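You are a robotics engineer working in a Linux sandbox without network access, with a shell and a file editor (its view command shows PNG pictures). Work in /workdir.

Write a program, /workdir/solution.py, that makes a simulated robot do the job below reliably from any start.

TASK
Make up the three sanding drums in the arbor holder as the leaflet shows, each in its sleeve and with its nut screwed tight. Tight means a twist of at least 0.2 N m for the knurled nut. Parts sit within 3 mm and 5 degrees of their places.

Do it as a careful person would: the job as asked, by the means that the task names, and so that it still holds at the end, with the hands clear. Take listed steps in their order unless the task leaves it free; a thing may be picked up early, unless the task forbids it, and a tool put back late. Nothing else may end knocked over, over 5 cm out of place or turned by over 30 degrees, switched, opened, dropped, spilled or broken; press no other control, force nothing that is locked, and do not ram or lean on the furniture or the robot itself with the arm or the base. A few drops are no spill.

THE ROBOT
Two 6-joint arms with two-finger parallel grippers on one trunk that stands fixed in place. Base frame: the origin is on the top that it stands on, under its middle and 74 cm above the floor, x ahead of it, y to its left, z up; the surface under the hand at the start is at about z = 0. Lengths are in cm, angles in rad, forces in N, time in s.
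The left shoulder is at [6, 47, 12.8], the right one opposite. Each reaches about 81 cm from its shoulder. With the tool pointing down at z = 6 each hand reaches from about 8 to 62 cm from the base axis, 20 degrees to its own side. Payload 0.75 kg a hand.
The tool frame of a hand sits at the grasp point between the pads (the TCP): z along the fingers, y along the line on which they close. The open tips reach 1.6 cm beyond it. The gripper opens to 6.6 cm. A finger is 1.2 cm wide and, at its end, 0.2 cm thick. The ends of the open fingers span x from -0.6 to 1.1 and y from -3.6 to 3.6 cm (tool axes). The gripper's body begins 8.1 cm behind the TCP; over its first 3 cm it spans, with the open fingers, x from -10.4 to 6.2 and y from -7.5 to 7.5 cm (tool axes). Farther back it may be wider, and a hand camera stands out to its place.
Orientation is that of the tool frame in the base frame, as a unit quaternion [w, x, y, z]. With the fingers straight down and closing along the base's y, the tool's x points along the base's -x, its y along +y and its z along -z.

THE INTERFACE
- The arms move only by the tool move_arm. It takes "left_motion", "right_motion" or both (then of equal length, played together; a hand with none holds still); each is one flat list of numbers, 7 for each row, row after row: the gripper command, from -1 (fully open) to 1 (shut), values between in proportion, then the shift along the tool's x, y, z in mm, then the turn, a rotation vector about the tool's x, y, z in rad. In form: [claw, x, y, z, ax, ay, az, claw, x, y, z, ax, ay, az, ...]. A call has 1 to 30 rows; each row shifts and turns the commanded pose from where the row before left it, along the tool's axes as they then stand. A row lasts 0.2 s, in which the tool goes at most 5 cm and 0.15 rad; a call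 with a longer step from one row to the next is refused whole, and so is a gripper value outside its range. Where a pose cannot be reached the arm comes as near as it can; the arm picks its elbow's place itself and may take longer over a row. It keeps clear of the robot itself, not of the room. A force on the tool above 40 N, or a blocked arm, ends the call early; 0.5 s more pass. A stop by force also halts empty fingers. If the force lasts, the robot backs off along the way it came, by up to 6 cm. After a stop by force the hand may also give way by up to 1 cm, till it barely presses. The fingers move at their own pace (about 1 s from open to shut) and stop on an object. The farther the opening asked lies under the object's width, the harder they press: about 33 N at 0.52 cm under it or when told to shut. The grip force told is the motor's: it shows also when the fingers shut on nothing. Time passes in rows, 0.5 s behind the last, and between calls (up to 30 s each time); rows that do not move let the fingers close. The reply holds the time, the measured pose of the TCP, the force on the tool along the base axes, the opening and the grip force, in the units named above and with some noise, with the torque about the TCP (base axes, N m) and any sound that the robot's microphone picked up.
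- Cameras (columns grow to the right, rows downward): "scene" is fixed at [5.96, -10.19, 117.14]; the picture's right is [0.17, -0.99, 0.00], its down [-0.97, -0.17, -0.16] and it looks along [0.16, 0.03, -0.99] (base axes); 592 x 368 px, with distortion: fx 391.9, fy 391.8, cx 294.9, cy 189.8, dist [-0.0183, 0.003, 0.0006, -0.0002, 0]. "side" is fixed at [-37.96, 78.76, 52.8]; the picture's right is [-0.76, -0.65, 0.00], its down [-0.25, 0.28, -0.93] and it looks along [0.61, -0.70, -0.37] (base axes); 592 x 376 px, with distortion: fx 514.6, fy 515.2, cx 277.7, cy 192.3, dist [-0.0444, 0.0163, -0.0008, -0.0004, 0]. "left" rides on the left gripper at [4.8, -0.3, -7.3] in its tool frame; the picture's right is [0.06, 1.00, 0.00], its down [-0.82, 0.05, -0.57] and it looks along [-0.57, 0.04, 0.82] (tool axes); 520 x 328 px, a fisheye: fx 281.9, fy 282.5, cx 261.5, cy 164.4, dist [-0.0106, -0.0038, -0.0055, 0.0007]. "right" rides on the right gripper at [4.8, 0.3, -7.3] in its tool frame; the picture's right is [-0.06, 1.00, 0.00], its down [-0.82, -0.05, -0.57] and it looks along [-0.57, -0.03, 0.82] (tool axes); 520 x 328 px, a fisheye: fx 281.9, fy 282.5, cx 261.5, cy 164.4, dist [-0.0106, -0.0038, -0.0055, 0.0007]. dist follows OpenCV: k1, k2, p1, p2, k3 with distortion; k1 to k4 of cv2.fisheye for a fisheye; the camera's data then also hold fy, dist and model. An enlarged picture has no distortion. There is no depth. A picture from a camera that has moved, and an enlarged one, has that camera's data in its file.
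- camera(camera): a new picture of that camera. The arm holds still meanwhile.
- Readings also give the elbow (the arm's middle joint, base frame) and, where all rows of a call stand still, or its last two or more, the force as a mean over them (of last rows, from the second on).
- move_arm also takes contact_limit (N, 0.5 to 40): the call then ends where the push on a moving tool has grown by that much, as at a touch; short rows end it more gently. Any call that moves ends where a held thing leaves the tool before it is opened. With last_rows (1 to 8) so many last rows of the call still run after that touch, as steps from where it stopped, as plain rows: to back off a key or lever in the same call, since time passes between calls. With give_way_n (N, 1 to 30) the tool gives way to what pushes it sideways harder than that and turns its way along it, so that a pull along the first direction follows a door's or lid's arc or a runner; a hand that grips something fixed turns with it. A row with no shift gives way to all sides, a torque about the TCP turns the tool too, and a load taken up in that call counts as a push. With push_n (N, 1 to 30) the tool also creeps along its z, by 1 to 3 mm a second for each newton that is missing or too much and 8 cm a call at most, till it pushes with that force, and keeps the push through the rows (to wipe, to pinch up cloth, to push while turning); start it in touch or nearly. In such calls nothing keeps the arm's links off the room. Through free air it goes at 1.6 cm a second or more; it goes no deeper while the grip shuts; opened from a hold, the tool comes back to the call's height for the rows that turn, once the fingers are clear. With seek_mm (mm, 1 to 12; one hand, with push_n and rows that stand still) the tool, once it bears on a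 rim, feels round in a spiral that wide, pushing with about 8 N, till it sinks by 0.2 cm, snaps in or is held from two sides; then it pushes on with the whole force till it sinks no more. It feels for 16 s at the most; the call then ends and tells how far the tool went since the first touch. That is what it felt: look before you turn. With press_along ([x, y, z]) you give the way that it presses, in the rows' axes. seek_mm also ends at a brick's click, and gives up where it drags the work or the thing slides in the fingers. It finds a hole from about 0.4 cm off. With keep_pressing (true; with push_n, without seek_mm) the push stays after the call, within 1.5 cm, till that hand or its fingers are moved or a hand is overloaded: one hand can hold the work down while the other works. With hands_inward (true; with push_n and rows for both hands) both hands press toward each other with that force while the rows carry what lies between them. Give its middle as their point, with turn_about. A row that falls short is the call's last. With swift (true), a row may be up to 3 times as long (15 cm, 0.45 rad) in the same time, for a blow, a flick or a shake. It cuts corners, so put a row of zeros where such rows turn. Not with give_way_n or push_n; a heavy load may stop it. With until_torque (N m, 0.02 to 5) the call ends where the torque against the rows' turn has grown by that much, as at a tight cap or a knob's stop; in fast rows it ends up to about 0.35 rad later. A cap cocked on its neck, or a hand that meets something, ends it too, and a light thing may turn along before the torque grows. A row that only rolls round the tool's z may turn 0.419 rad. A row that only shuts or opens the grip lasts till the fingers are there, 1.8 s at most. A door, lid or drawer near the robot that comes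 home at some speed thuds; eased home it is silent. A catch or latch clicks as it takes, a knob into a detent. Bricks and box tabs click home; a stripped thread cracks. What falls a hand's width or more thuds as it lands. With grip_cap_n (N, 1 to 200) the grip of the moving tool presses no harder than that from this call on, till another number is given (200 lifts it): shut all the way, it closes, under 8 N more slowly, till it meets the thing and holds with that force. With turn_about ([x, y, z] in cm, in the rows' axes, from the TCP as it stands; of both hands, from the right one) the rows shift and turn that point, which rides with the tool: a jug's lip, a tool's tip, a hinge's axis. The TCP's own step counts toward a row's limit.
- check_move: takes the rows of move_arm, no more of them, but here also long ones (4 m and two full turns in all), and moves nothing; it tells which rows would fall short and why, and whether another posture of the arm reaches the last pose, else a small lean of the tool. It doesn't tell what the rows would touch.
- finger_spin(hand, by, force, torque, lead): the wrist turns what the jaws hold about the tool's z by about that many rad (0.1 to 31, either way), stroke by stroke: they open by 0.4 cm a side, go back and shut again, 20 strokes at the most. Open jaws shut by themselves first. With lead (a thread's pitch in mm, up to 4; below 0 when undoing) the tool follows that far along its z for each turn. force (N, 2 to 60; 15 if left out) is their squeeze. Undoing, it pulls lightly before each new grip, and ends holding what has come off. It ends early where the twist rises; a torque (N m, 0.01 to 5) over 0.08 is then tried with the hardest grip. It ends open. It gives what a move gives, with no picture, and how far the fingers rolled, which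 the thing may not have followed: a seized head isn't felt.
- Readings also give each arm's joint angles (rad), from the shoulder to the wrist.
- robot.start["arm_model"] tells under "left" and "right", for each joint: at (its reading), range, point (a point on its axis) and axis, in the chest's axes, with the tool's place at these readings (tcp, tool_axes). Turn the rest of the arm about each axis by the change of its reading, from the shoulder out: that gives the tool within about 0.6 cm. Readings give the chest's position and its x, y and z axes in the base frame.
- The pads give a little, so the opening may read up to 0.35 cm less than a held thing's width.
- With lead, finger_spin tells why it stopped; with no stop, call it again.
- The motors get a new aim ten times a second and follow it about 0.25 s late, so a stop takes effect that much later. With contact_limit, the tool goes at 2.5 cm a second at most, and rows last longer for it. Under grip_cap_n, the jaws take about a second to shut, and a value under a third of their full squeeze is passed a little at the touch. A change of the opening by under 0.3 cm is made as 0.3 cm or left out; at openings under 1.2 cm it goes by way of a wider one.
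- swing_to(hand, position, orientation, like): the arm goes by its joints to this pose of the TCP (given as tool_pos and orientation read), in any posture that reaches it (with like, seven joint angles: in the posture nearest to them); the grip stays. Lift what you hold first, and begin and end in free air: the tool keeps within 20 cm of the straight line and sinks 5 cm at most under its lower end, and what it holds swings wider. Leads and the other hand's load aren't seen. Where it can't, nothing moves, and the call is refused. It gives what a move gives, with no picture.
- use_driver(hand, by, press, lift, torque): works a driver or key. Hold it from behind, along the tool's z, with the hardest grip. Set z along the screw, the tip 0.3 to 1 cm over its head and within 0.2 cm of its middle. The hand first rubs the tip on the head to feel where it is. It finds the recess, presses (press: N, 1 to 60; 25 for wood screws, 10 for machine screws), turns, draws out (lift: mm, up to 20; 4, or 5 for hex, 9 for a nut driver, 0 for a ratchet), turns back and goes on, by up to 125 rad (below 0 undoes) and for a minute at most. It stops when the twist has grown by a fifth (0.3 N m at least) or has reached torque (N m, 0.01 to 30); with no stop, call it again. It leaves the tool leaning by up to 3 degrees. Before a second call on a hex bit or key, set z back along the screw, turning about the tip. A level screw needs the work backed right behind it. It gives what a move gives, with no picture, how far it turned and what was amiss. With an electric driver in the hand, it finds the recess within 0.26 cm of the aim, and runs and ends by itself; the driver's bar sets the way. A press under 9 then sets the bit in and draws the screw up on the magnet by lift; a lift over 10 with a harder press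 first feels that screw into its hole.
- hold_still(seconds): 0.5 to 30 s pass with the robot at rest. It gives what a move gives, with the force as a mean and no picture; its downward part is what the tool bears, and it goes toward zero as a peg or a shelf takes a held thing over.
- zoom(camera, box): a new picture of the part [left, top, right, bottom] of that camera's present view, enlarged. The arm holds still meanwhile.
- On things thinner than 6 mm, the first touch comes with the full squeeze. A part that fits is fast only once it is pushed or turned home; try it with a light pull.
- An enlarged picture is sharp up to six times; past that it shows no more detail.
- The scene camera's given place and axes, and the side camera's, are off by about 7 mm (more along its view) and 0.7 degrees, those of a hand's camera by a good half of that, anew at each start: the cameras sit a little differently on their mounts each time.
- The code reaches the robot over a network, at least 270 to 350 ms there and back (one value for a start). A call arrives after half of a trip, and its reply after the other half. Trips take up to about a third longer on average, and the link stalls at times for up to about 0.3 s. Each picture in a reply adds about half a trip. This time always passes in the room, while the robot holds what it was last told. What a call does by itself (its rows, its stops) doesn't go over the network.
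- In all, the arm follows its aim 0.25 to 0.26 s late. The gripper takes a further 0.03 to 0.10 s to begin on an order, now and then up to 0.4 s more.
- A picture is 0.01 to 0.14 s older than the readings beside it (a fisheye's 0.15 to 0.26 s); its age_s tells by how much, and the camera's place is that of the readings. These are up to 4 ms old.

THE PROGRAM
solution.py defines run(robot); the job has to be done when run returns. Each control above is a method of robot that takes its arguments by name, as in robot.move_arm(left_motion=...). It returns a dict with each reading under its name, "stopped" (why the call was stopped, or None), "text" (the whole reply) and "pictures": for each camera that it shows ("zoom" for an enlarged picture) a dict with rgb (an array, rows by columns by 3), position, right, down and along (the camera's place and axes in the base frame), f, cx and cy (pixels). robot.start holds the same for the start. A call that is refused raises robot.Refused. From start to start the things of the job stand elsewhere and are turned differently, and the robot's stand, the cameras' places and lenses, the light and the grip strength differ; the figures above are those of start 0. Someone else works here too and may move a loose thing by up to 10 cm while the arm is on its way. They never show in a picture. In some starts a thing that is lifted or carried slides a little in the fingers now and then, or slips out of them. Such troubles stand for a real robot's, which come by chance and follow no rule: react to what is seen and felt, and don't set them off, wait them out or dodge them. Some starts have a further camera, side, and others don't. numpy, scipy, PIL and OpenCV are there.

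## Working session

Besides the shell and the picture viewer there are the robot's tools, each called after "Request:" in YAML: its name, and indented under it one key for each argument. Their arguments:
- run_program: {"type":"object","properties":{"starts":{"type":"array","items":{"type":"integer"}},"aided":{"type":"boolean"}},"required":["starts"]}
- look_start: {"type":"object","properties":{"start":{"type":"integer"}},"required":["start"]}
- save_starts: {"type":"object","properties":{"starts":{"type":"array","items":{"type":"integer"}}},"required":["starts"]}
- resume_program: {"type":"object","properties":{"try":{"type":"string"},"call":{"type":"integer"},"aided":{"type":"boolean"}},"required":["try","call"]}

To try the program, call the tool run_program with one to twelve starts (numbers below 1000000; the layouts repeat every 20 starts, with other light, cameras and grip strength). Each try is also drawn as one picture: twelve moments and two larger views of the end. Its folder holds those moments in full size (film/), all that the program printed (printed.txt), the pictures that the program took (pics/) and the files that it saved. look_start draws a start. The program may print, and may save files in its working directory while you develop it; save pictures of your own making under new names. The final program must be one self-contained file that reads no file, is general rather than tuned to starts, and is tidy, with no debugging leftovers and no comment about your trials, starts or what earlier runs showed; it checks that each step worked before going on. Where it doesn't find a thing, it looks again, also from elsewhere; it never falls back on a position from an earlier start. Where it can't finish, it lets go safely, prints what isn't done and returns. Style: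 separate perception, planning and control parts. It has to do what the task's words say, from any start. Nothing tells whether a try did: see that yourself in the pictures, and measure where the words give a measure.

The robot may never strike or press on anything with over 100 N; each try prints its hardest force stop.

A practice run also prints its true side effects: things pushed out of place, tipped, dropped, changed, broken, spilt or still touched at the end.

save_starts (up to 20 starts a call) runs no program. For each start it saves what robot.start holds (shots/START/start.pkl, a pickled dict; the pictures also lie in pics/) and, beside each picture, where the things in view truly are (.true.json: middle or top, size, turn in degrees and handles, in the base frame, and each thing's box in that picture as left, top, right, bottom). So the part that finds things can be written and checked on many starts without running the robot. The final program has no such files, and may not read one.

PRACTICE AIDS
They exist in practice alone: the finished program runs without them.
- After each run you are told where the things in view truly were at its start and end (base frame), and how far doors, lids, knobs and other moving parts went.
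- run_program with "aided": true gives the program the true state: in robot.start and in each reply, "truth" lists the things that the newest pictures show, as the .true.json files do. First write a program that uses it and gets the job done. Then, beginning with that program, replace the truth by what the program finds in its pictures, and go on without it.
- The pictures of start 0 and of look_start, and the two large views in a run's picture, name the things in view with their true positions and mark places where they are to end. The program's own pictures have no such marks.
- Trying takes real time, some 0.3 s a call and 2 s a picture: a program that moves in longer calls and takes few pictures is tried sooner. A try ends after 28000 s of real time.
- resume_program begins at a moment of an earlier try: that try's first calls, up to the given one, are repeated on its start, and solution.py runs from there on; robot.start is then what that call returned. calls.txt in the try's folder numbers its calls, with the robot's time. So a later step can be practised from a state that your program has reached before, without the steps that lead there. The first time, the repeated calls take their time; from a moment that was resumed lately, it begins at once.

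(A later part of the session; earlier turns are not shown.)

```bash
cd /workdir && ls && wc -l src/*.py && cat src/h_job.py
```

```text
build.py
dev
mont.py
o.sh
pics
runs
shots
solution.py
src
src_old1
start0
sum.sh
  120 src/a_base.py
  308 src/b_shapes.py
  257 src/c_vision.py
  143 src/d_arm.py
  148 src/e_survey.py
  265 src/f_plan.py
  223 src/g_hand.py
  471 src/h_job.py
 1935 total
# ======================================================================================
# Control: looking for things
# ======================================================================================

class Lookout:
    """Takes the pictures that show what stands on the table."""

    def __init__(self, robot, bench, hands):
        self.robot, self.bench, self.hands = robot, bench, hands
        self.correction = 0.0

    def overhead(self, box=None):
        """A picture of the scene camera, whole or enlarged."""
        if box is None:
            picture = Picture(self.robot.camera(camera='scene')['pictures']['scene'])
        else:
            picture = Picture(self.robot.zoom(camera='scene', box=box)['pictures']['zoom'])
        picture.pose = picture.given.raised(self.correction)
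        return picture

    def measure(self, scene, block, guess, height_doubt):
        """The pose of a block that was roughly found, or None if it isn't there."""
        if guess is None:
            return None
        picture = self.overhead(scene.box_round(guess.outer(block_points(block.low, block.high)), 15))
        fit = locate_block(picture, block, guess, height_doubt)
        trace('block', fit.pose, fit.found, fit.expected)
        draw('block', picture, [(block, fit.pose)])
        return fit.pose if fit.support > 0.4 else None

    def find_furniture(self):
        """Finds the holder, which also tells the height of the table, then the rack and the leaflet."""
        for _ in range(4):
            scene = self.overhead()
            holder = self.measure(scene, HOLDER, find_furniture(scene)[0], 2.0)
            if holder:
                self.correction -= holder.p[2]
                scene.pose = scene.given.raised(self.correction)
                _, rack, leaflet = find_furniture(scene)
                rack = self.measure(scene, RACK, rack, 0.01)
                if rack and leaflet:
                    self.bench.furniture = {HOLDER: holder.raised(-holder.p[2]), RACK: rack, LEAFLET: leaflet}
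                    for arbor, slot in zip([p for p in self.bench.parts if p.kind == 'arbor'], RACK_SLOTS):
                        arbor.pose = rack @ slot
                    return
        raise Trouble('the holder, the rack or the leaflet does not show')

    def scan(self):
        """Looks for the missing parts from overhead."""
        find_standing([self.overhead(box) for box in tile_boxes(self.overhead())], self.bench)

    def inspect(self, target):
        """Looks for the missing parts round one place, with the nearer hand that can."""
        for hand in sorted(self.hands, key=lambda hand: np.linalg.norm(hand.linkage.shoulder - target)):
            posture = hand.planner.lookout(target)
            if posture is not None:
                make_way(self.hands, hand)
                hand.travel_by_joints(posture)
                picture = hand.look(target + block_points((-8, -8, 0), (8, 8, 3), 8), 1.0)
                draw('search', picture, [])
                find_standing([picture], self.bench)
                return

    def search(self):
        """Finds the missing parts: from overhead, and failing that with the hands' cameras."""
        make_way(self.hands, None)
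        self.scan()
        for target in search_targets(self.bench)[:7] if self.bench.missing() else ():
            self.inspect(target)
            if not self.bench.missing():
                break
        if self.bench.missing():
            raise Trouble(f'the {self.bench.missing()[0]} is nowhere to be seen')


def make_way(hands, worker):
    """Parks all hands but the one that is to work."""
    for hand in hands:
        if hand is not worker:
            hand.park()


# ======================================================================================
# Control: taking and fitting a part
# ======================================================================================

WRIST_REACH, SEAT_PLAY = 2.7, 0.25


def turned_to(pose, yaw):
    """The same place and axis, turned about that axis to a yaw."""
    axis = pose.R[:, 2]
    x = unit(np.cross(rot_z(yaw)[:, 1], axis))
    return Pose(pose.p, np.array([x, np.cross(axis, x), axis]).T)


class Carry:
    """Takes one part with one hand and puts it somewhere."""

    def __init__(self, hand, part, pitch):
        self.hand, self.planner, self.bench = hand, hand.planner, hand.bench
        self.part, self.pitch, self.handling = part, pitch, HANDLING[part.kind]
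        self.turn, self.turn_scores = None, 0.0

    def sight(self, reach):
        """Finds the standing part anew with the hand's camera."""
        part = self.part
        picture = self.hand.look_at(part, reach + 0.5)
        fit = locate_standing(picture, part.shape, part.pose, reach, 0.3)
        trace('sight', part, fit.pose, 'moved', fit.pose.p - part.pose.p, fit.found, fit.expected)
        draw('sight', picture, [(part.shape, fit.pose)])
        if fit.support < 0.5:
            part.lose(part.pose.p)
            raise Trouble(f'the {part} is not where it was')
        part.pose = fit.pose

    def pick(self):
        hand, part = self.hand, self.part
        rise = part.shape.height - self.handling.height + 2.5
        pickups = self.planner.pickups(part, self.pitch)
        if not pickups:
            raise Trouble(f'no way to take the {part}')
        yaw = pickups[0][1]

        def grasp():
            return grasp_pose(part.kind, part.pose.p, yaw, self.pitch)

        hand.travel(grasp().raised(max(rise + 1, 6.5 - self.handling.height)))
        hand.set_fingers(opening_for(part))
        self.sight(2.0)
        hand.settle(grasp().raised(rise), self.handling.pad, 0.15, 0.5)
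        self.sight(0.6)
        hand.glide(grasp().raised(0.3))
        hand.settle(grasp(), self.handling.pad, 0.1, 0.15)
        hand.set_fingers(0, self.handling.force)
        trace('gap', hand.gap, 'width', grasp_width(part))
        if not self.holding():
            raise Trouble(f'the fingers missed the {part}')
        hand.load, hand.hold = part, hand.pose.inverse() @ turned_to(part.pose, hand.pose.yaw)
        hand.hold.p[1] = 0.0
        hand.rise(SHANK + 2.0 if part.kind == 'arbor' else 3.0)
        self.check_hold()

    def holding(self):
        return abs(self.hand.gap - grasp_width(self.part) + 0.1) < 0.45

    def check_hold(self):
        """Measures how the part sits in the fingers."""
        hand, part = self.hand, self.part
        shape = Squashed(part.shape, (hand.gap + 0.075) / grasp_width(part)) if part.kind == 'drum' else part.shape
        for width, enough in ((1.0, 0.65), (2.5, 0.45)):
            picture = hand.look_at(part, 0.8 * width, hand.pose @ hand.hold)
            guess = picture.tool @ hand.hold
            fit = locate_held(picture, shape, guess, max(0.3, self.handling.height - 0.6), width)
            trace('hold', part, guess.step_to(fit.pose) * [10, 10, 10, 57, 57, 57], fit.found, fit.expected, 'gap', hand.gap)
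            draw('hold', picture, [(shape, fit.pose)])
            if fit.support > enough:
                break
        else:
            raise Trouble(f'the {part} is not in the fingers as it should be')
        hand.hold = picture.tool.inverse() @ fit.pose
        if part.kind == 'arbor' and fit.pose.p[2] > HOLDER_TOP:
            self.turn_scores = 0.5 * self.turn_scores + shank_scores(picture, fit.pose)
            self.turn = SHANK_TURNS[self.turn_scores.argmax()]
            trace('   turn', math.degrees(self.turn), self.turn_scores.max(), np.median(self.turn_scores))

    def tool_for(self, seat, yaw):
        """The tool's pose that puts the part on a seat, at a yaw or, for a hexagon, near it."""
        if self.turn is not None:
            yaw += wrap(seat.yaw - yaw - self.turn, math.pi / 3)
        return turned_to(seat, yaw) @ self.hand.hold.inverse()

    def lower(self, goal, entry, force=8.0):
        """Lowers the part until it is seated or bears so hard; gives the height that is left.

        Above the entry height it is steered; below, what it has entered guides it.
        """
        hand, tip = self.hand, self.hand.hold.p
        unloaded, heights = hand.force[2], []
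        for _ in range(60):
            miss = hand.miss(goal, tip)
            height, push = miss[2], hand.force[2] - unloaded
            trace('   lower', miss * 10 - (0, 0, entry * 10), 'F', hand.force)
            heights.append(height)
            stuck = len(heights) > 3 and heights[-4] - height < 0.08 and push > 0.4 * force
            if stuck or push > force or height < -0.25:
                break
            here = goal.raised(height)
            guided = height < entry - 0.4
            step = 0.8 if guided and height > 1.0 and push < 4 else 0.25
            way = hand.joints(here.raised(-step)) - hand.joints(here)
            if not guided and push < 4:
                way += 0.6 * (hand.joints(here) - hand.q)
            hand.nudge(way)
        return height

    def release(self):
        hand = self.hand
        self.part.pose = hand.pose @ hand.hold
        hand.relax()
        hand.set_fingers(opening_for(self.part))
        hand.load = hand.hold = None
        hand.rise(self.part.shape.height - self.handling.height + 3.5)

    def line_up(self, seat, yaw):
        """Brings the part over its seat; gives the tool's pose that will seat it."""
        hand, entry = self.hand, self.handling.lead_in
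        hand.travel(self.tool_for(seat, yaw).raised(entry + 2.0))
        self.check_hold()
        hand.sight_holder()
        goal = self.tool_for(seat, yaw)
        hand.settle(goal.raised(entry + 1.6), hand.hold.p, 0.15, 0.4)
        hand.glide(goal.raised(entry + 0.7))
        return goal

    def push_home(self, seat, yaw, goal):
        """Lowers the part onto its seat, also if it slides in the fingers; gives the height that is left."""
        hand, entry = self.hand, self.handling.lead_in
        for _ in range(3):
            self.lower(goal, entry)
            self.check_hold()
            left = seat.inner((hand.pose @ hand.hold).p)[2]
            trace('left', left)
            if left < SEAT_PLAY or left > entry - 0.3:
                break
            goal = self.tool_for(seat, yaw)
        return left

    def fit(self, size, yaw):
        hand, part = self.hand, self.part
        seat = self.bench.seat(part.kind, size).raised(self.handling.rest)
        for _ in range(5):
            left = self.push_home(seat, yaw, self.line_up(seat, yaw))
            if left < SEAT_PLAY:
                break
            trace('MISSED', left)
            draw('missed', hand.look_at(part, 2.5, hand.pose @ hand.hold), [])
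            hand.rise(self.handling.lead_in + 2.5 - left)
        else:
            raise Trouble(f'the {part} does not go in')
        part.size, part.fitted = size, True
        if part.kind == 'nut':
            hand.set_fingers(0)
            hand.roll(WRIST_REACH - hand.aim[5])
        self.release()
        self.check_seat(seat)

    def check_seat(self, seat):
        part = self.part
        guess = seat.raised(max(0.0, seat.inner(part.pose.p)[2]))
        picture = self.hand.look_at(part, 1.0, guess)
        fit = locate_standing(picture, part.shape, guess, 0.3, 0.15, 0.02)
        trace('seated', part, seat.step_to(fit.pose) * [10, 10, 10, 57, 57, 57], fit.found, fit.expected)
        draw('seated', picture, [(part.shape, fit.pose)])
        if fit.support < 0.4 or seat.inner(fit.pose.p)[2] > SEAT_PLAY + 0.1:
            part.lose(seat.p)
            raise Trouble(f'the {part} is not on its seat')
        part.pose = fit.pose

    def set_down(self, spot, yaw):
        hand = self.hand
        hand.travel(self.tool_for(Pose(spot), yaw).raised(3.0))
        self.check_hold()
        goal = self.tool_for(Pose(spot), yaw)
        hand.glide(goal.raised(1.0))
        self.lower(goal, 0.0)
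        self.release()
        self.part.pose = Pose(self.part.pose.p * (1, 1, 0))
        self.sight(0.6)


class Screwing:
    """Runs a nut down its thread by strokes of the wrist, and tightens it."""

    OPENING, SNUG, TIGHT = 4.4, 0.11, 0.25

    def __init__(self, hand, nut):
        self.hand, self.nut, self.seat = hand, nut, hand.bench.seat('nut', nut.size)
        self.idle_twists = []

    @property
    def height(self):
        return self.seat.inner(self.nut.pose.p)[2]

    def grasp(self, yaw):
        return grasp_pose('nut', self.nut.pose.p + UP * 0.08, yaw, 0.0)

    def wind_back(self):
        """Turns the open hand back, feels the friction of the wrist itself, and measures the nut."""
        hand, nut = self.hand, self.nut
        hand.set_fingers(self.OPENING)
        hand.relax()
        hand.roll(-WRIST_REACH - 0.15 - hand.aim[5])
        hand.roll(0.15)
        self.idle_twists.append(hand.twist)
        picture = hand.look_at(nut, 1.0)
        fit = locate_standing(picture, NUT, turned_to(nut.pose, 0), 0.25, 0.3, 0.02)
        trace('   nut', self.seat.inner(fit.pose.p) * 10, fit.pose.tilt, fit.support, 'tool', self.seat.inner(hand.pose.p) * 10, 'idle', hand.twist)
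        draw('spun', picture, [(NUT, fit.pose)])
        if fit.support < 0.4:
            raise Trouble(f'the {nut} does not show on its arbor')
        nut.pose = fit.pose

    def take_hold(self):
        hand = self.hand
        hand.settle(self.grasp(hand.pose.yaw), HANDLING['nut'].pad, 0.17, 0.17)
        hand.set_fingers(0)
        if abs(hand.gap - 2 * NUT.radius + 0.1) > 0.35:
            raise Trouble(f'the fingers missed the {self.nut}')

    def turn(self, angle):
        """Turns the nut; gives the twist about its axis."""
        hand = self.hand
        hand.roll(angle)
        lever = (hand.pose.p - self.nut.pose.p) / 100
        twist = hand.twist - np.median(self.idle_twists) + np.cross(lever, hand.force)[2]
        trace('   roll', hand.q[5], 'twist', twist, 'F', hand.force, 'gap', hand.gap, hand.pose.inner(self.nut.pose.p))
        return twist

    def stroke(self):
        """One turn of the wrist, fast while the nut is well above its seat; True if it resists."""
        hand, twists = self.hand, [0.0, 0.0]
        hand.lean(-0.15 * UP)
        free_end = hand.aim[5] + (self.height - 0.05) / THREAD_LEAD * 2 * math.pi
        while hand.aim[5] < WRIST_REACH - 0.1:
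            step = 0.15 if twists[-1] > self.SNUG else np.clip(free_end - hand.aim[5], 0.2, 1.9)
            twists.append(self.turn(min(step, WRIST_REACH - hand.aim[5])))
            if min(twists[-2:]) > self.SNUG:
                return True
        return False

    def wrench(self, lean):
        """Turns the seated nut hard; gives the twist that was reached.

        A sideways push keeps the arbor's hexagon from riding round in its hole.
        """
        hand, twists = self.hand, [0.0]
        hand.lean(hand.pose.R @ rot_z(0.5) @ (0, lean, 0))
        while len(twists) < 12 and min(twists[-2:]) < self.TIGHT + 0.08:
            twists.append(self.turn(0.1))
        return float(np.convolve(twists, (0.5, 0.5), 'valid').max())

    def run(self, yaw):
        hand, nut = self.hand, self.nut
        hand.travel(self.grasp(yaw).raised(3.5))
        self.wind_back()
        hand.settle(self.grasp(hand.pose.yaw).raised(2.0), HANDLING['nut'].pad, 0.17, 0.4)
        seated, twists = False, []
        for _ in range(18):
            self.take_hold()
            if seated:
                twists.append(self.wrench(min(1.4, 0.9 + 0.15 * len(twists))))
                seated = twists[-1] > 0.16
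            else:
                seated = self.stroke()
            self.wind_back()
            if len(twists) > 1 and max(twists) > self.TIGHT:
                break
        hand.rise(4.5)
        trace('SCREWED', np.array(twists), self.height)
        if max(twists, default=0.0) < self.TIGHT or self.height > 0.2:
            raise Trouble(f'the {nut} does not screw home')
        nut.tight = True


# ======================================================================================
# Control: the job
# ======================================================================================

class Job:
    """Works through the leaflet's steps, and picks up again after a mishap."""

    PATIENCE = 4

    def __init__(self, robot):
        self.bench = Bench()
        self.hands = {side: Hand(robot, side, self.bench) for side in SIDES}
        self.planners = {side: hand.planner for side, hand in self.hands.items()}
        self.lookout = Lookout(robot, self.bench, list(self.hands.values()))
        self.carry = None

    def prepare(self):
        for hand in self.hands.values():
            hand.fold()
        self.lookout.find_furniture()
        self.lookout.scan()
        for hand in self.hands.values():
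            hand.calibrate()
            hand.park()
        feet = [hand.calibration.foot(hand.calibration.values).p for hand in self.hands.values()]
        self.bench.mast = Pose(np.mean(feet, axis=0) * (1, 1, 0))

    def slack_nuts(self):
        return [part for part in self.bench.parts if part.kind == 'nut' and part.fitted and not part.tight]

    def undone(self):
        return ([f'the {size} {kind} is not fitted' for kind in KINDS for size in self.bench.lacking(kind)]
                + [f'the {nut} is not tight' for nut in self.slack_nuts()])

    def worker(self, side):
        make_way(self.hands.values(), self.hands[side])
        return self.hands[side]

    def fetch(self, kind):
        errand = choose_errand(self.planners, self.bench, kind)
        trace('=====', kind, errand.size, errand.side, errand.pitch, errand.spot, errand.cost)
        self.carry = Carry(self.worker(errand.side), errand.part, errand.pitch)
        self.carry.pick()
        if errand.spot is None:
            self.carry.fit(errand.size, errand.yaw)
        else:
            self.carry.set_down(errand.spot, errand.yaw)
        self.carry = None

    def tighten(self, nut):
        ways = [(cost, side, yaw) for side, planner in self.planners.items()
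                for cost, yaw in planner.placings(nut, nut.size, 0.0)]
        _, side, yaw = min(ways)
        trace('===== tighten', nut, side)
        Screwing(self.worker(side), nut).run(yaw)

    def step(self):
        if self.bench.missing():
            self.lookout.search()
        elif self.slack_nuts():
            self.tighten(self.slack_nuts()[0])
        else:
            self.fetch(next(kind for kind in KINDS if self.bench.lacking(kind)))

    def free_hands(self):
        """Puts down what a hand still holds, and takes both hands up out of the work."""
        carry, self.carry = self.carry, None
        if carry and carry.part.pose:
            carry.part.mishaps.append((carry.hand.side, carry.pitch))
        for hand in self.hands.values():
            if hand.load:
                part = hand.load
                draw('trouble', hand.glance(), [])
                if carry.holding() and not part.fitted:
                    raise Trouble('still holding')
                hand.load = None
                if not part.fitted:
                    part.lose(hand.pose.p)
            if np.abs(hand.q - hand.home).max() > 0.1:
                hand.relax()
                hand.set_fingers(max(4.4, hand.gap + 1.5))
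                hand.rise(max(3.0, 13.0 - hand.pose.p[2]))
                hand.anchor()

    def work(self):
        self.prepare()
        troubles = 0
        while self.undone():
            try:
                self.step()
            except Trouble as trouble:
                troubles += 1
                trace('TROUBLE', trouble)
                if troubles > self.PATIENCE or 'nowhere' in str(trouble):
                    raise
                self.free_hands()


def run(robot):
    job = Job(robot)
    try:
        job.work()
    except Trouble as trouble:
        print(f'Stopped: {trouble}.')
    make_way(job.hands.values(), None)
    print('Not done: ' + ', '.join(job.undone()) if job.undone() else 'The three sanding drums are made up.')
```

```bash
cd /workdir && cat src/g_hand.py && cat src/a_base.py
```

```text
# ======================================================================================
# Control: one arm
# ======================================================================================

def droop(q):
    """How far the command lies from joints that stand at rest under the arm's weight."""
    return np.array([0, -0.017 - 0.017 * q[1], -0.006, 0, -0.004, 0])


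def friction(q):
    """How much farther the command must lead each joint to keep it moving."""
    return np.array([0.005, 0.0098 + 0.008 * q[1], 0.009, 0.003, 0.003, 0.006])


def command_for(q, way=0.0):
    """The command that brings the joints to q when they come this way."""
    return q + droop(q) + friction(q) * np.tanh(way / 0.01)


class Hand:
    """Drives one arm.  'q' holds its joints as read, 'aim' as commanded."""

    def __init__(self, robot, side, bench):
        self.robot, self.side, self.bench = robot, side, bench
        self.linkage = Linkage(robot.start, side)
        self.lens = Picture(robot.start['pictures'][side])
        self.note(robot.start)
        mount = self.linkage.tool(self.q).inverse() @ self.lens.given
        self.calibration = Calibration(self.linkage, mount)
        self.planner = Planner(self.calibration, bench)
        self.aim, self.adrift, self.claw = command_for(self.q), True, -1.0
        self.home = self.planner.folded(0.55 * np.sign(self.linkage.shoulder[1]))
        self.load, self.hold = None, None

    def note(self, reply):
        self.angles = reply[f'{self.side}_joint angles']
        self.q = self.linkage.read(self.angles, reply[f'{self.side}_tool_pos'])
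        self.force = np.array(reply[f'{self.side}_contact_force'])
        self.twist = reply[f'{self.side}_wrist_torque'][2]
        self.gap = reply[f'{self.side}_finger_gap']
        self.stopped = reply['stopped']

    @property
    def pose(self):
        return self.calibration.tool(self.q)

    def rows_to(self, start, end, pace):
        """Rows along the straight way between two sets of joint angles."""
        count = 1
        while True:
            poses = [self.linkage.tool(start + (end - start) * k / count) for k in range(count + 1)]
            steps = np.array([a.step_to(b) for a, b in zip(poses, poses[1:])])
            excess = max(np.linalg.norm(steps[:, :3], axis=1).max() / pace,
                         np.linalg.norm(steps[:, 3:], axis=1).max() / 0.13)
            if excess <= 1:
                return [[self.claw, *(step[:3] * 10), *step[3:]] for step in steps]
            count = max(count + 1, int(count * excess))

    def send(self, rows, **options):
        """Plays rows; False if they were stopped."""
        for first in range(0, len(rows), 30):
            motion = {f'{self.side}_motion': np.ravel(rows[first:first + 30]).tolist()}
            self.note(self.robot.move_arm(**motion, **options))
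            if self.stopped:
                self.aim, self.adrift = command_for(self.q), True
                return False
        return True

    def drive(self, aims, pace=3.5, **options):
        """Commands the joints through the aims, at a pace in cm per row."""
        rows = []
        for aim in aims:
            rows += self.rows_to(self.aim, aim, pace)
            self.aim = aim
        return self.send(rows, **options)

    def anchor(self):
        """Makes sure, in free air, that the robot's commanded pose is the one kept here."""
        tool = self.linkage.tool(self.aim)
        quaternion = np.roll(Rotation.from_matrix(tool.R).as_quat(), 1)
        try:
            self.note(self.robot.swing_to(hand=self.side, position=tool.p.tolist(),
                                          orientation=quaternion.tolist(), like=list(self.angles)))
            self.adrift = bool(self.stopped)
        except self.robot.Refused:
            self.adrift = True

    def fold(self):
        """Draws the hand in from where it starts and swings it out of the way."""
        self.drive([command_for(self.planner.folded(self.q[0])), command_for(self.home)])
        self.anchor()

    def travel_by_joints(self, goal, without=()):
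        load = self.load and self.hold.outer(surface_points(self.load.shape))
        waypoints = self.planner.way(self.q, goal, self.gap, [self.load, *without], load)
        if self.adrift:
            self.anchor()
        aims = [command_for(b, 0.7 * (b - a)) for a, b in zip([self.q, *waypoints], waypoints)]
        if not self.drive(aims, 2.5 if self.load else 4.0):
            raise Trouble(f'the {self.side} arm was stopped on its way')

    def travel(self, tool, without=()):
        self.travel_by_joints(self.joints(tool), without)

    def park(self):
        if np.abs(self.q - self.home).max() > 0.1:
            self.travel_by_joints(self.home)
            self.anchor()

    def joints(self, tool):
        q = self.calibration.joints(tool)
        if q is None:
            raise Trouble(f'a pose is beyond the {self.side} arm')
        return q

    def slack(self, way, share=1.0):
        """The command's lead over the joints at rest, with the friction taken up for a move this way."""
        slack, sign = self.aim - command_for(self.q), np.sign(way)
        lacking = np.maximum(0.0, share * friction(self.q) - sign * slack)
        return slack + sign * lacking * np.clip(np.abs(way) / 0.002 - 0.5, 0, 1)

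    def glide(self, end, pace=1.0):
        """Moves straight to a pose, with all joints breaking loose together."""
        start = self.pose
        count = int(np.linalg.norm(end.p - start.p) / 1.5) + 1
        path = [self.q] + [self.joints(start.towards(end, (k + 1) / count)) for k in range(count)]
        slack = self.slack(path[1] - path[0])
        if not self.drive([command_for(q) + slack for q in path], pace):
            raise Trouble(f'the {self.side} arm was stopped')

    def rise(self, height, pace=1.0):
        self.glide(self.pose.raised(height), pace)

    def nudge(self, way, pace=0.5):
        """Moves the joints by a little."""
        if not self.drive([command_for(self.q + way) + self.slack(way, 0.7)], pace):
            raise Trouble(f'the {self.side} arm was stopped')

    def lean(self, shift):
        """Presses on what the hand holds, by aiming so far beyond where it is."""
        self.nudge(self.joints(self.pose.shifted(shift)) - self.q)

    def roll(self, angle):
        """Turns the last joint alone."""
        count = int(abs(angle) / 0.4) + 1
        self.aim = self.aim + np.eye(6)[5] * angle
        if not self.send([[self.claw, 0, 0, 0, 0, 0, angle / count]] * count):
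            raise Trouble(f'the {self.side} wrist was stopped')

    def relax(self):
        """Takes back the command to where the arm stands."""
        self.drive([command_for(self.q)])

    def miss(self, tool, tip):
        """How far a point of the tool is from where a pose would put it."""
        return self.pose.outer(tip) - tool.outer(tip)

    def settle(self, tool, tip, across, along=0.2, rounds=10):
        """Corrects the command until the tip is within these distances, across and along the vertical."""
        for _ in range(rounds):
            miss = self.miss(tool, tip)
            if np.linalg.norm(miss[:2]) < across and abs(miss[2]) < along:
                break
            error = self.joints(tool) - self.q
            self.nudge(error - np.clip(0.3 * error, -0.003, 0.003), 1.0)
        trace('  settle', _, self.miss(tool, tip) * 10)

    def set_fingers(self, gap, force=200):
        self.claw = 1 - 2 * min(gap, FULL_GAP) / FULL_GAP
        self.send([[self.claw, 0, 0, 0, 0, 0, 0]] * (3 if gap == 0 else 1), grip_cap_n=force)

    def develop(self, shot, without):
        """A picture of the hand's camera, with its true pose and what blocks its view."""
        picture = Picture(shot)
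        picture.joints = self.calibration.joints_of(picture)
        picture.tool = self.calibration.tool(picture.joints)
        picture.pose = self.calibration.camera(picture.joints)
        picture.screens = [(Hull(finger_points(self.gap, side, FINGER[:4])), picture.tool) for side in (-1, 1)]
        for part in self.bench.parts:
            pose = picture.tool @ self.hold if part is self.load else part.pose
            if pose and part not in without and np.linalg.norm(pose.p - picture.pose.p) < 40:
                picture.screens.append((part.shape, pose))
        return picture

    def glance(self, without=()):
        return self.develop(self.robot.camera(camera=self.side)['pictures'][self.side], without)

    def look(self, points, margin, without=()):
        """An enlarged picture of some points and a margin (cm) round them."""
        self.lens.pose = self.calibration.camera(self.q)
        box = self.lens.box_round(points, margin * self.lens.scale_at(points).max())
        return self.develop(self.robot.zoom(camera=self.side, box=box)['pictures']['zoom'], without)

    def look_at(self, part, margin, pose=None):
        return self.look((pose or part.pose).outer(surface_points(part.shape)), margin, [part])

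    def sight_holder(self):
        """Improves the calibration by one more view of the holder."""
        picture, holder = self.glance(), self.bench.holder
        spread = self.calibration.spread_of(picture.joints, holder) + np.diag([0.03] * 3 + [0.002] * 3) ** 2
        doubt = math.sqrt(np.trace(spread[:3, :3]) + 100 * np.trace(spread[3:, 3:]))
        reaches = [r for r in (3, 2, 1.2, 0.7, 0.4, 0.2) if r < 3 * doubt] + [0.15, 0.05, 0.05]
        fit = fit_shape([picture], HOLDER, holder, spread, reaches)
        trace('  holder', doubt, holder.step_to(fit.pose) * [10, 10, 10, 57, 57, 57], fit.found, fit.expected)
        draw('holder', picture, [(HOLDER, fit.pose)])
        if fit.found > 40 and fit.support > 0.5:
            self.calibration.add_view(picture.joints, holder, fit)

    def calibrate(self):
        """Views the holder from the postures about which least is known."""
        views = self.planner.calibration_views()

        def doubt(q):
            spread = self.calibration.spread_of(q, self.bench.holder)
            return np.linalg.slogdet(spread + np.diag([0.02] * 3 + [0.001] * 3) ** 2)[1]

        while views and len(self.calibration.views) < 10:
            order = [doubt(q) for q in views] if self.calibration.views else [0]
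            self.travel_by_joints(views.pop(int(np.argmax(order))))
            self.sight_holder()
        trace('calibration', self.side, self.calibration.values[:3], np.degrees(self.calibration.values[3:12]), self.calibration.values[12:15], 'sd', np.sqrt(np.diag(self.calibration.covariance))[12:15] * 10)
        if len(self.calibration.views) < 6:
            raise Trouble(f'the {self.side} camera does not make out the holder')
"""Makes up three sanding drums in the arbor holder: arbors, drums, sleeves, nuts.

Lengths are in cm and angles in rad.  The world frame is the base frame as the scene camera
sees it; each arm is calibrated against the holder, which is screwed to the table.
"""
import itertools
import math
from dataclasses import dataclass, field, replace

import cv2
import numpy as np
from scipy.optimize import least_squares
from scipy.spatial import ConvexHull
from scipy.spatial.transform import Rotation

# ======================================================================================
# Geometry
# ======================================================================================

UP = np.array([0.0, 0.0, 1.0])
SIDES = ('left', 'right')


def rot_x(angle):
    c, s = math.cos(angle), math.sin(angle)
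    return np.array([[1, 0, 0], [0, c, -s], [0, s, c]])


def rot_y(angle):
    c, s = math.cos(angle), math.sin(angle)
    return np.array([[c, 0, s], [0, 1, 0], [-s, 0, c]])


def rot_z(angle):
    c, s = math.cos(angle), math.sin(angle)
    return np.array([[c, -s, 0], [s, c, 0], [0, 0, 1]])


def from_rotvec(vector):
    return cv2.Rodrigues(np.array(vector, float))[0]


def to_rotvec(matrix):
    return Rotation.from_matrix(matrix).as_rotvec()


def unit(vectors):
    return vectors / (np.linalg.norm(vectors, axis=-1, keepdims=True) + 1e-12)


def wrap(angle, period=2 * math.pi):
    return (angle + period / 2) % period - period / 2


def span(half_width, step):
    """Evenly spaced values from -half_width to half_width, zero among them."""
    count = int(round(half_width / step))
    return np.arange(-count, count + 1) * step


class Pose:
    """A rigid transform: position p and axes R."""

    def __init__(self, p=(0, 0, 0), R=None):
        self.p = np.array(p, float)
        self.R = np.eye(3) if R is None else R

    def __matmul__(self, other):
        return Pose(self.p + self.R @ other.p, self.R @ other.R)

    def inverse(self):
        return Pose(-self.p @ self.R, self.R.T)

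    def outer(self, points):
        """Points of this frame, given in the parent frame."""
        return np.asarray(points, float) @ self.R.T + self.p

    def inner(self, points):
        """Points of the parent frame, given in this frame."""
        return (np.asarray(points, float) - self.p) @ self.R

    def shifted(self, shift):
        return Pose(self.p + shift, self.R)

    def raised(self, height):
        return self.shifted(UP * height)

    def nudged(self, step):
        """Moved by a shift and a rotation vector, both along its own axes."""
        return self @ Pose(step[:3], from_rotvec(step[3:]))

    def step_to(self, other):
        """The nudge that leads to another pose."""
        return np.r_[self.inner(other.p), to_rotvec(self.R.T @ other.R)]

    def towards(self, other, share):
        return self.nudged(self.step_to(other) * share)

    @property
    def yaw(self):
        return math.atan2(-self.R[0, 1], self.R[1, 1])

    @property
    def tilt(self):
        return math.acos(min(1.0, max(-1.0, self.R[2, 2])))


class Trouble(Exception):
    """A step did not work out."""


def flat_pose(x, y, z=0.0, yaw=0.0):
    return Pose((x, y, z), rot_z(yaw))


def hand_down(yaw, pitch=0.0):
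    """Tool axes with the fingers down; a pitch leans the fingers away from the camera's side."""
    return rot_z(yaw) @ np.diag([-1.0, 1.0, -1.0]) @ rot_y(-pitch)
```

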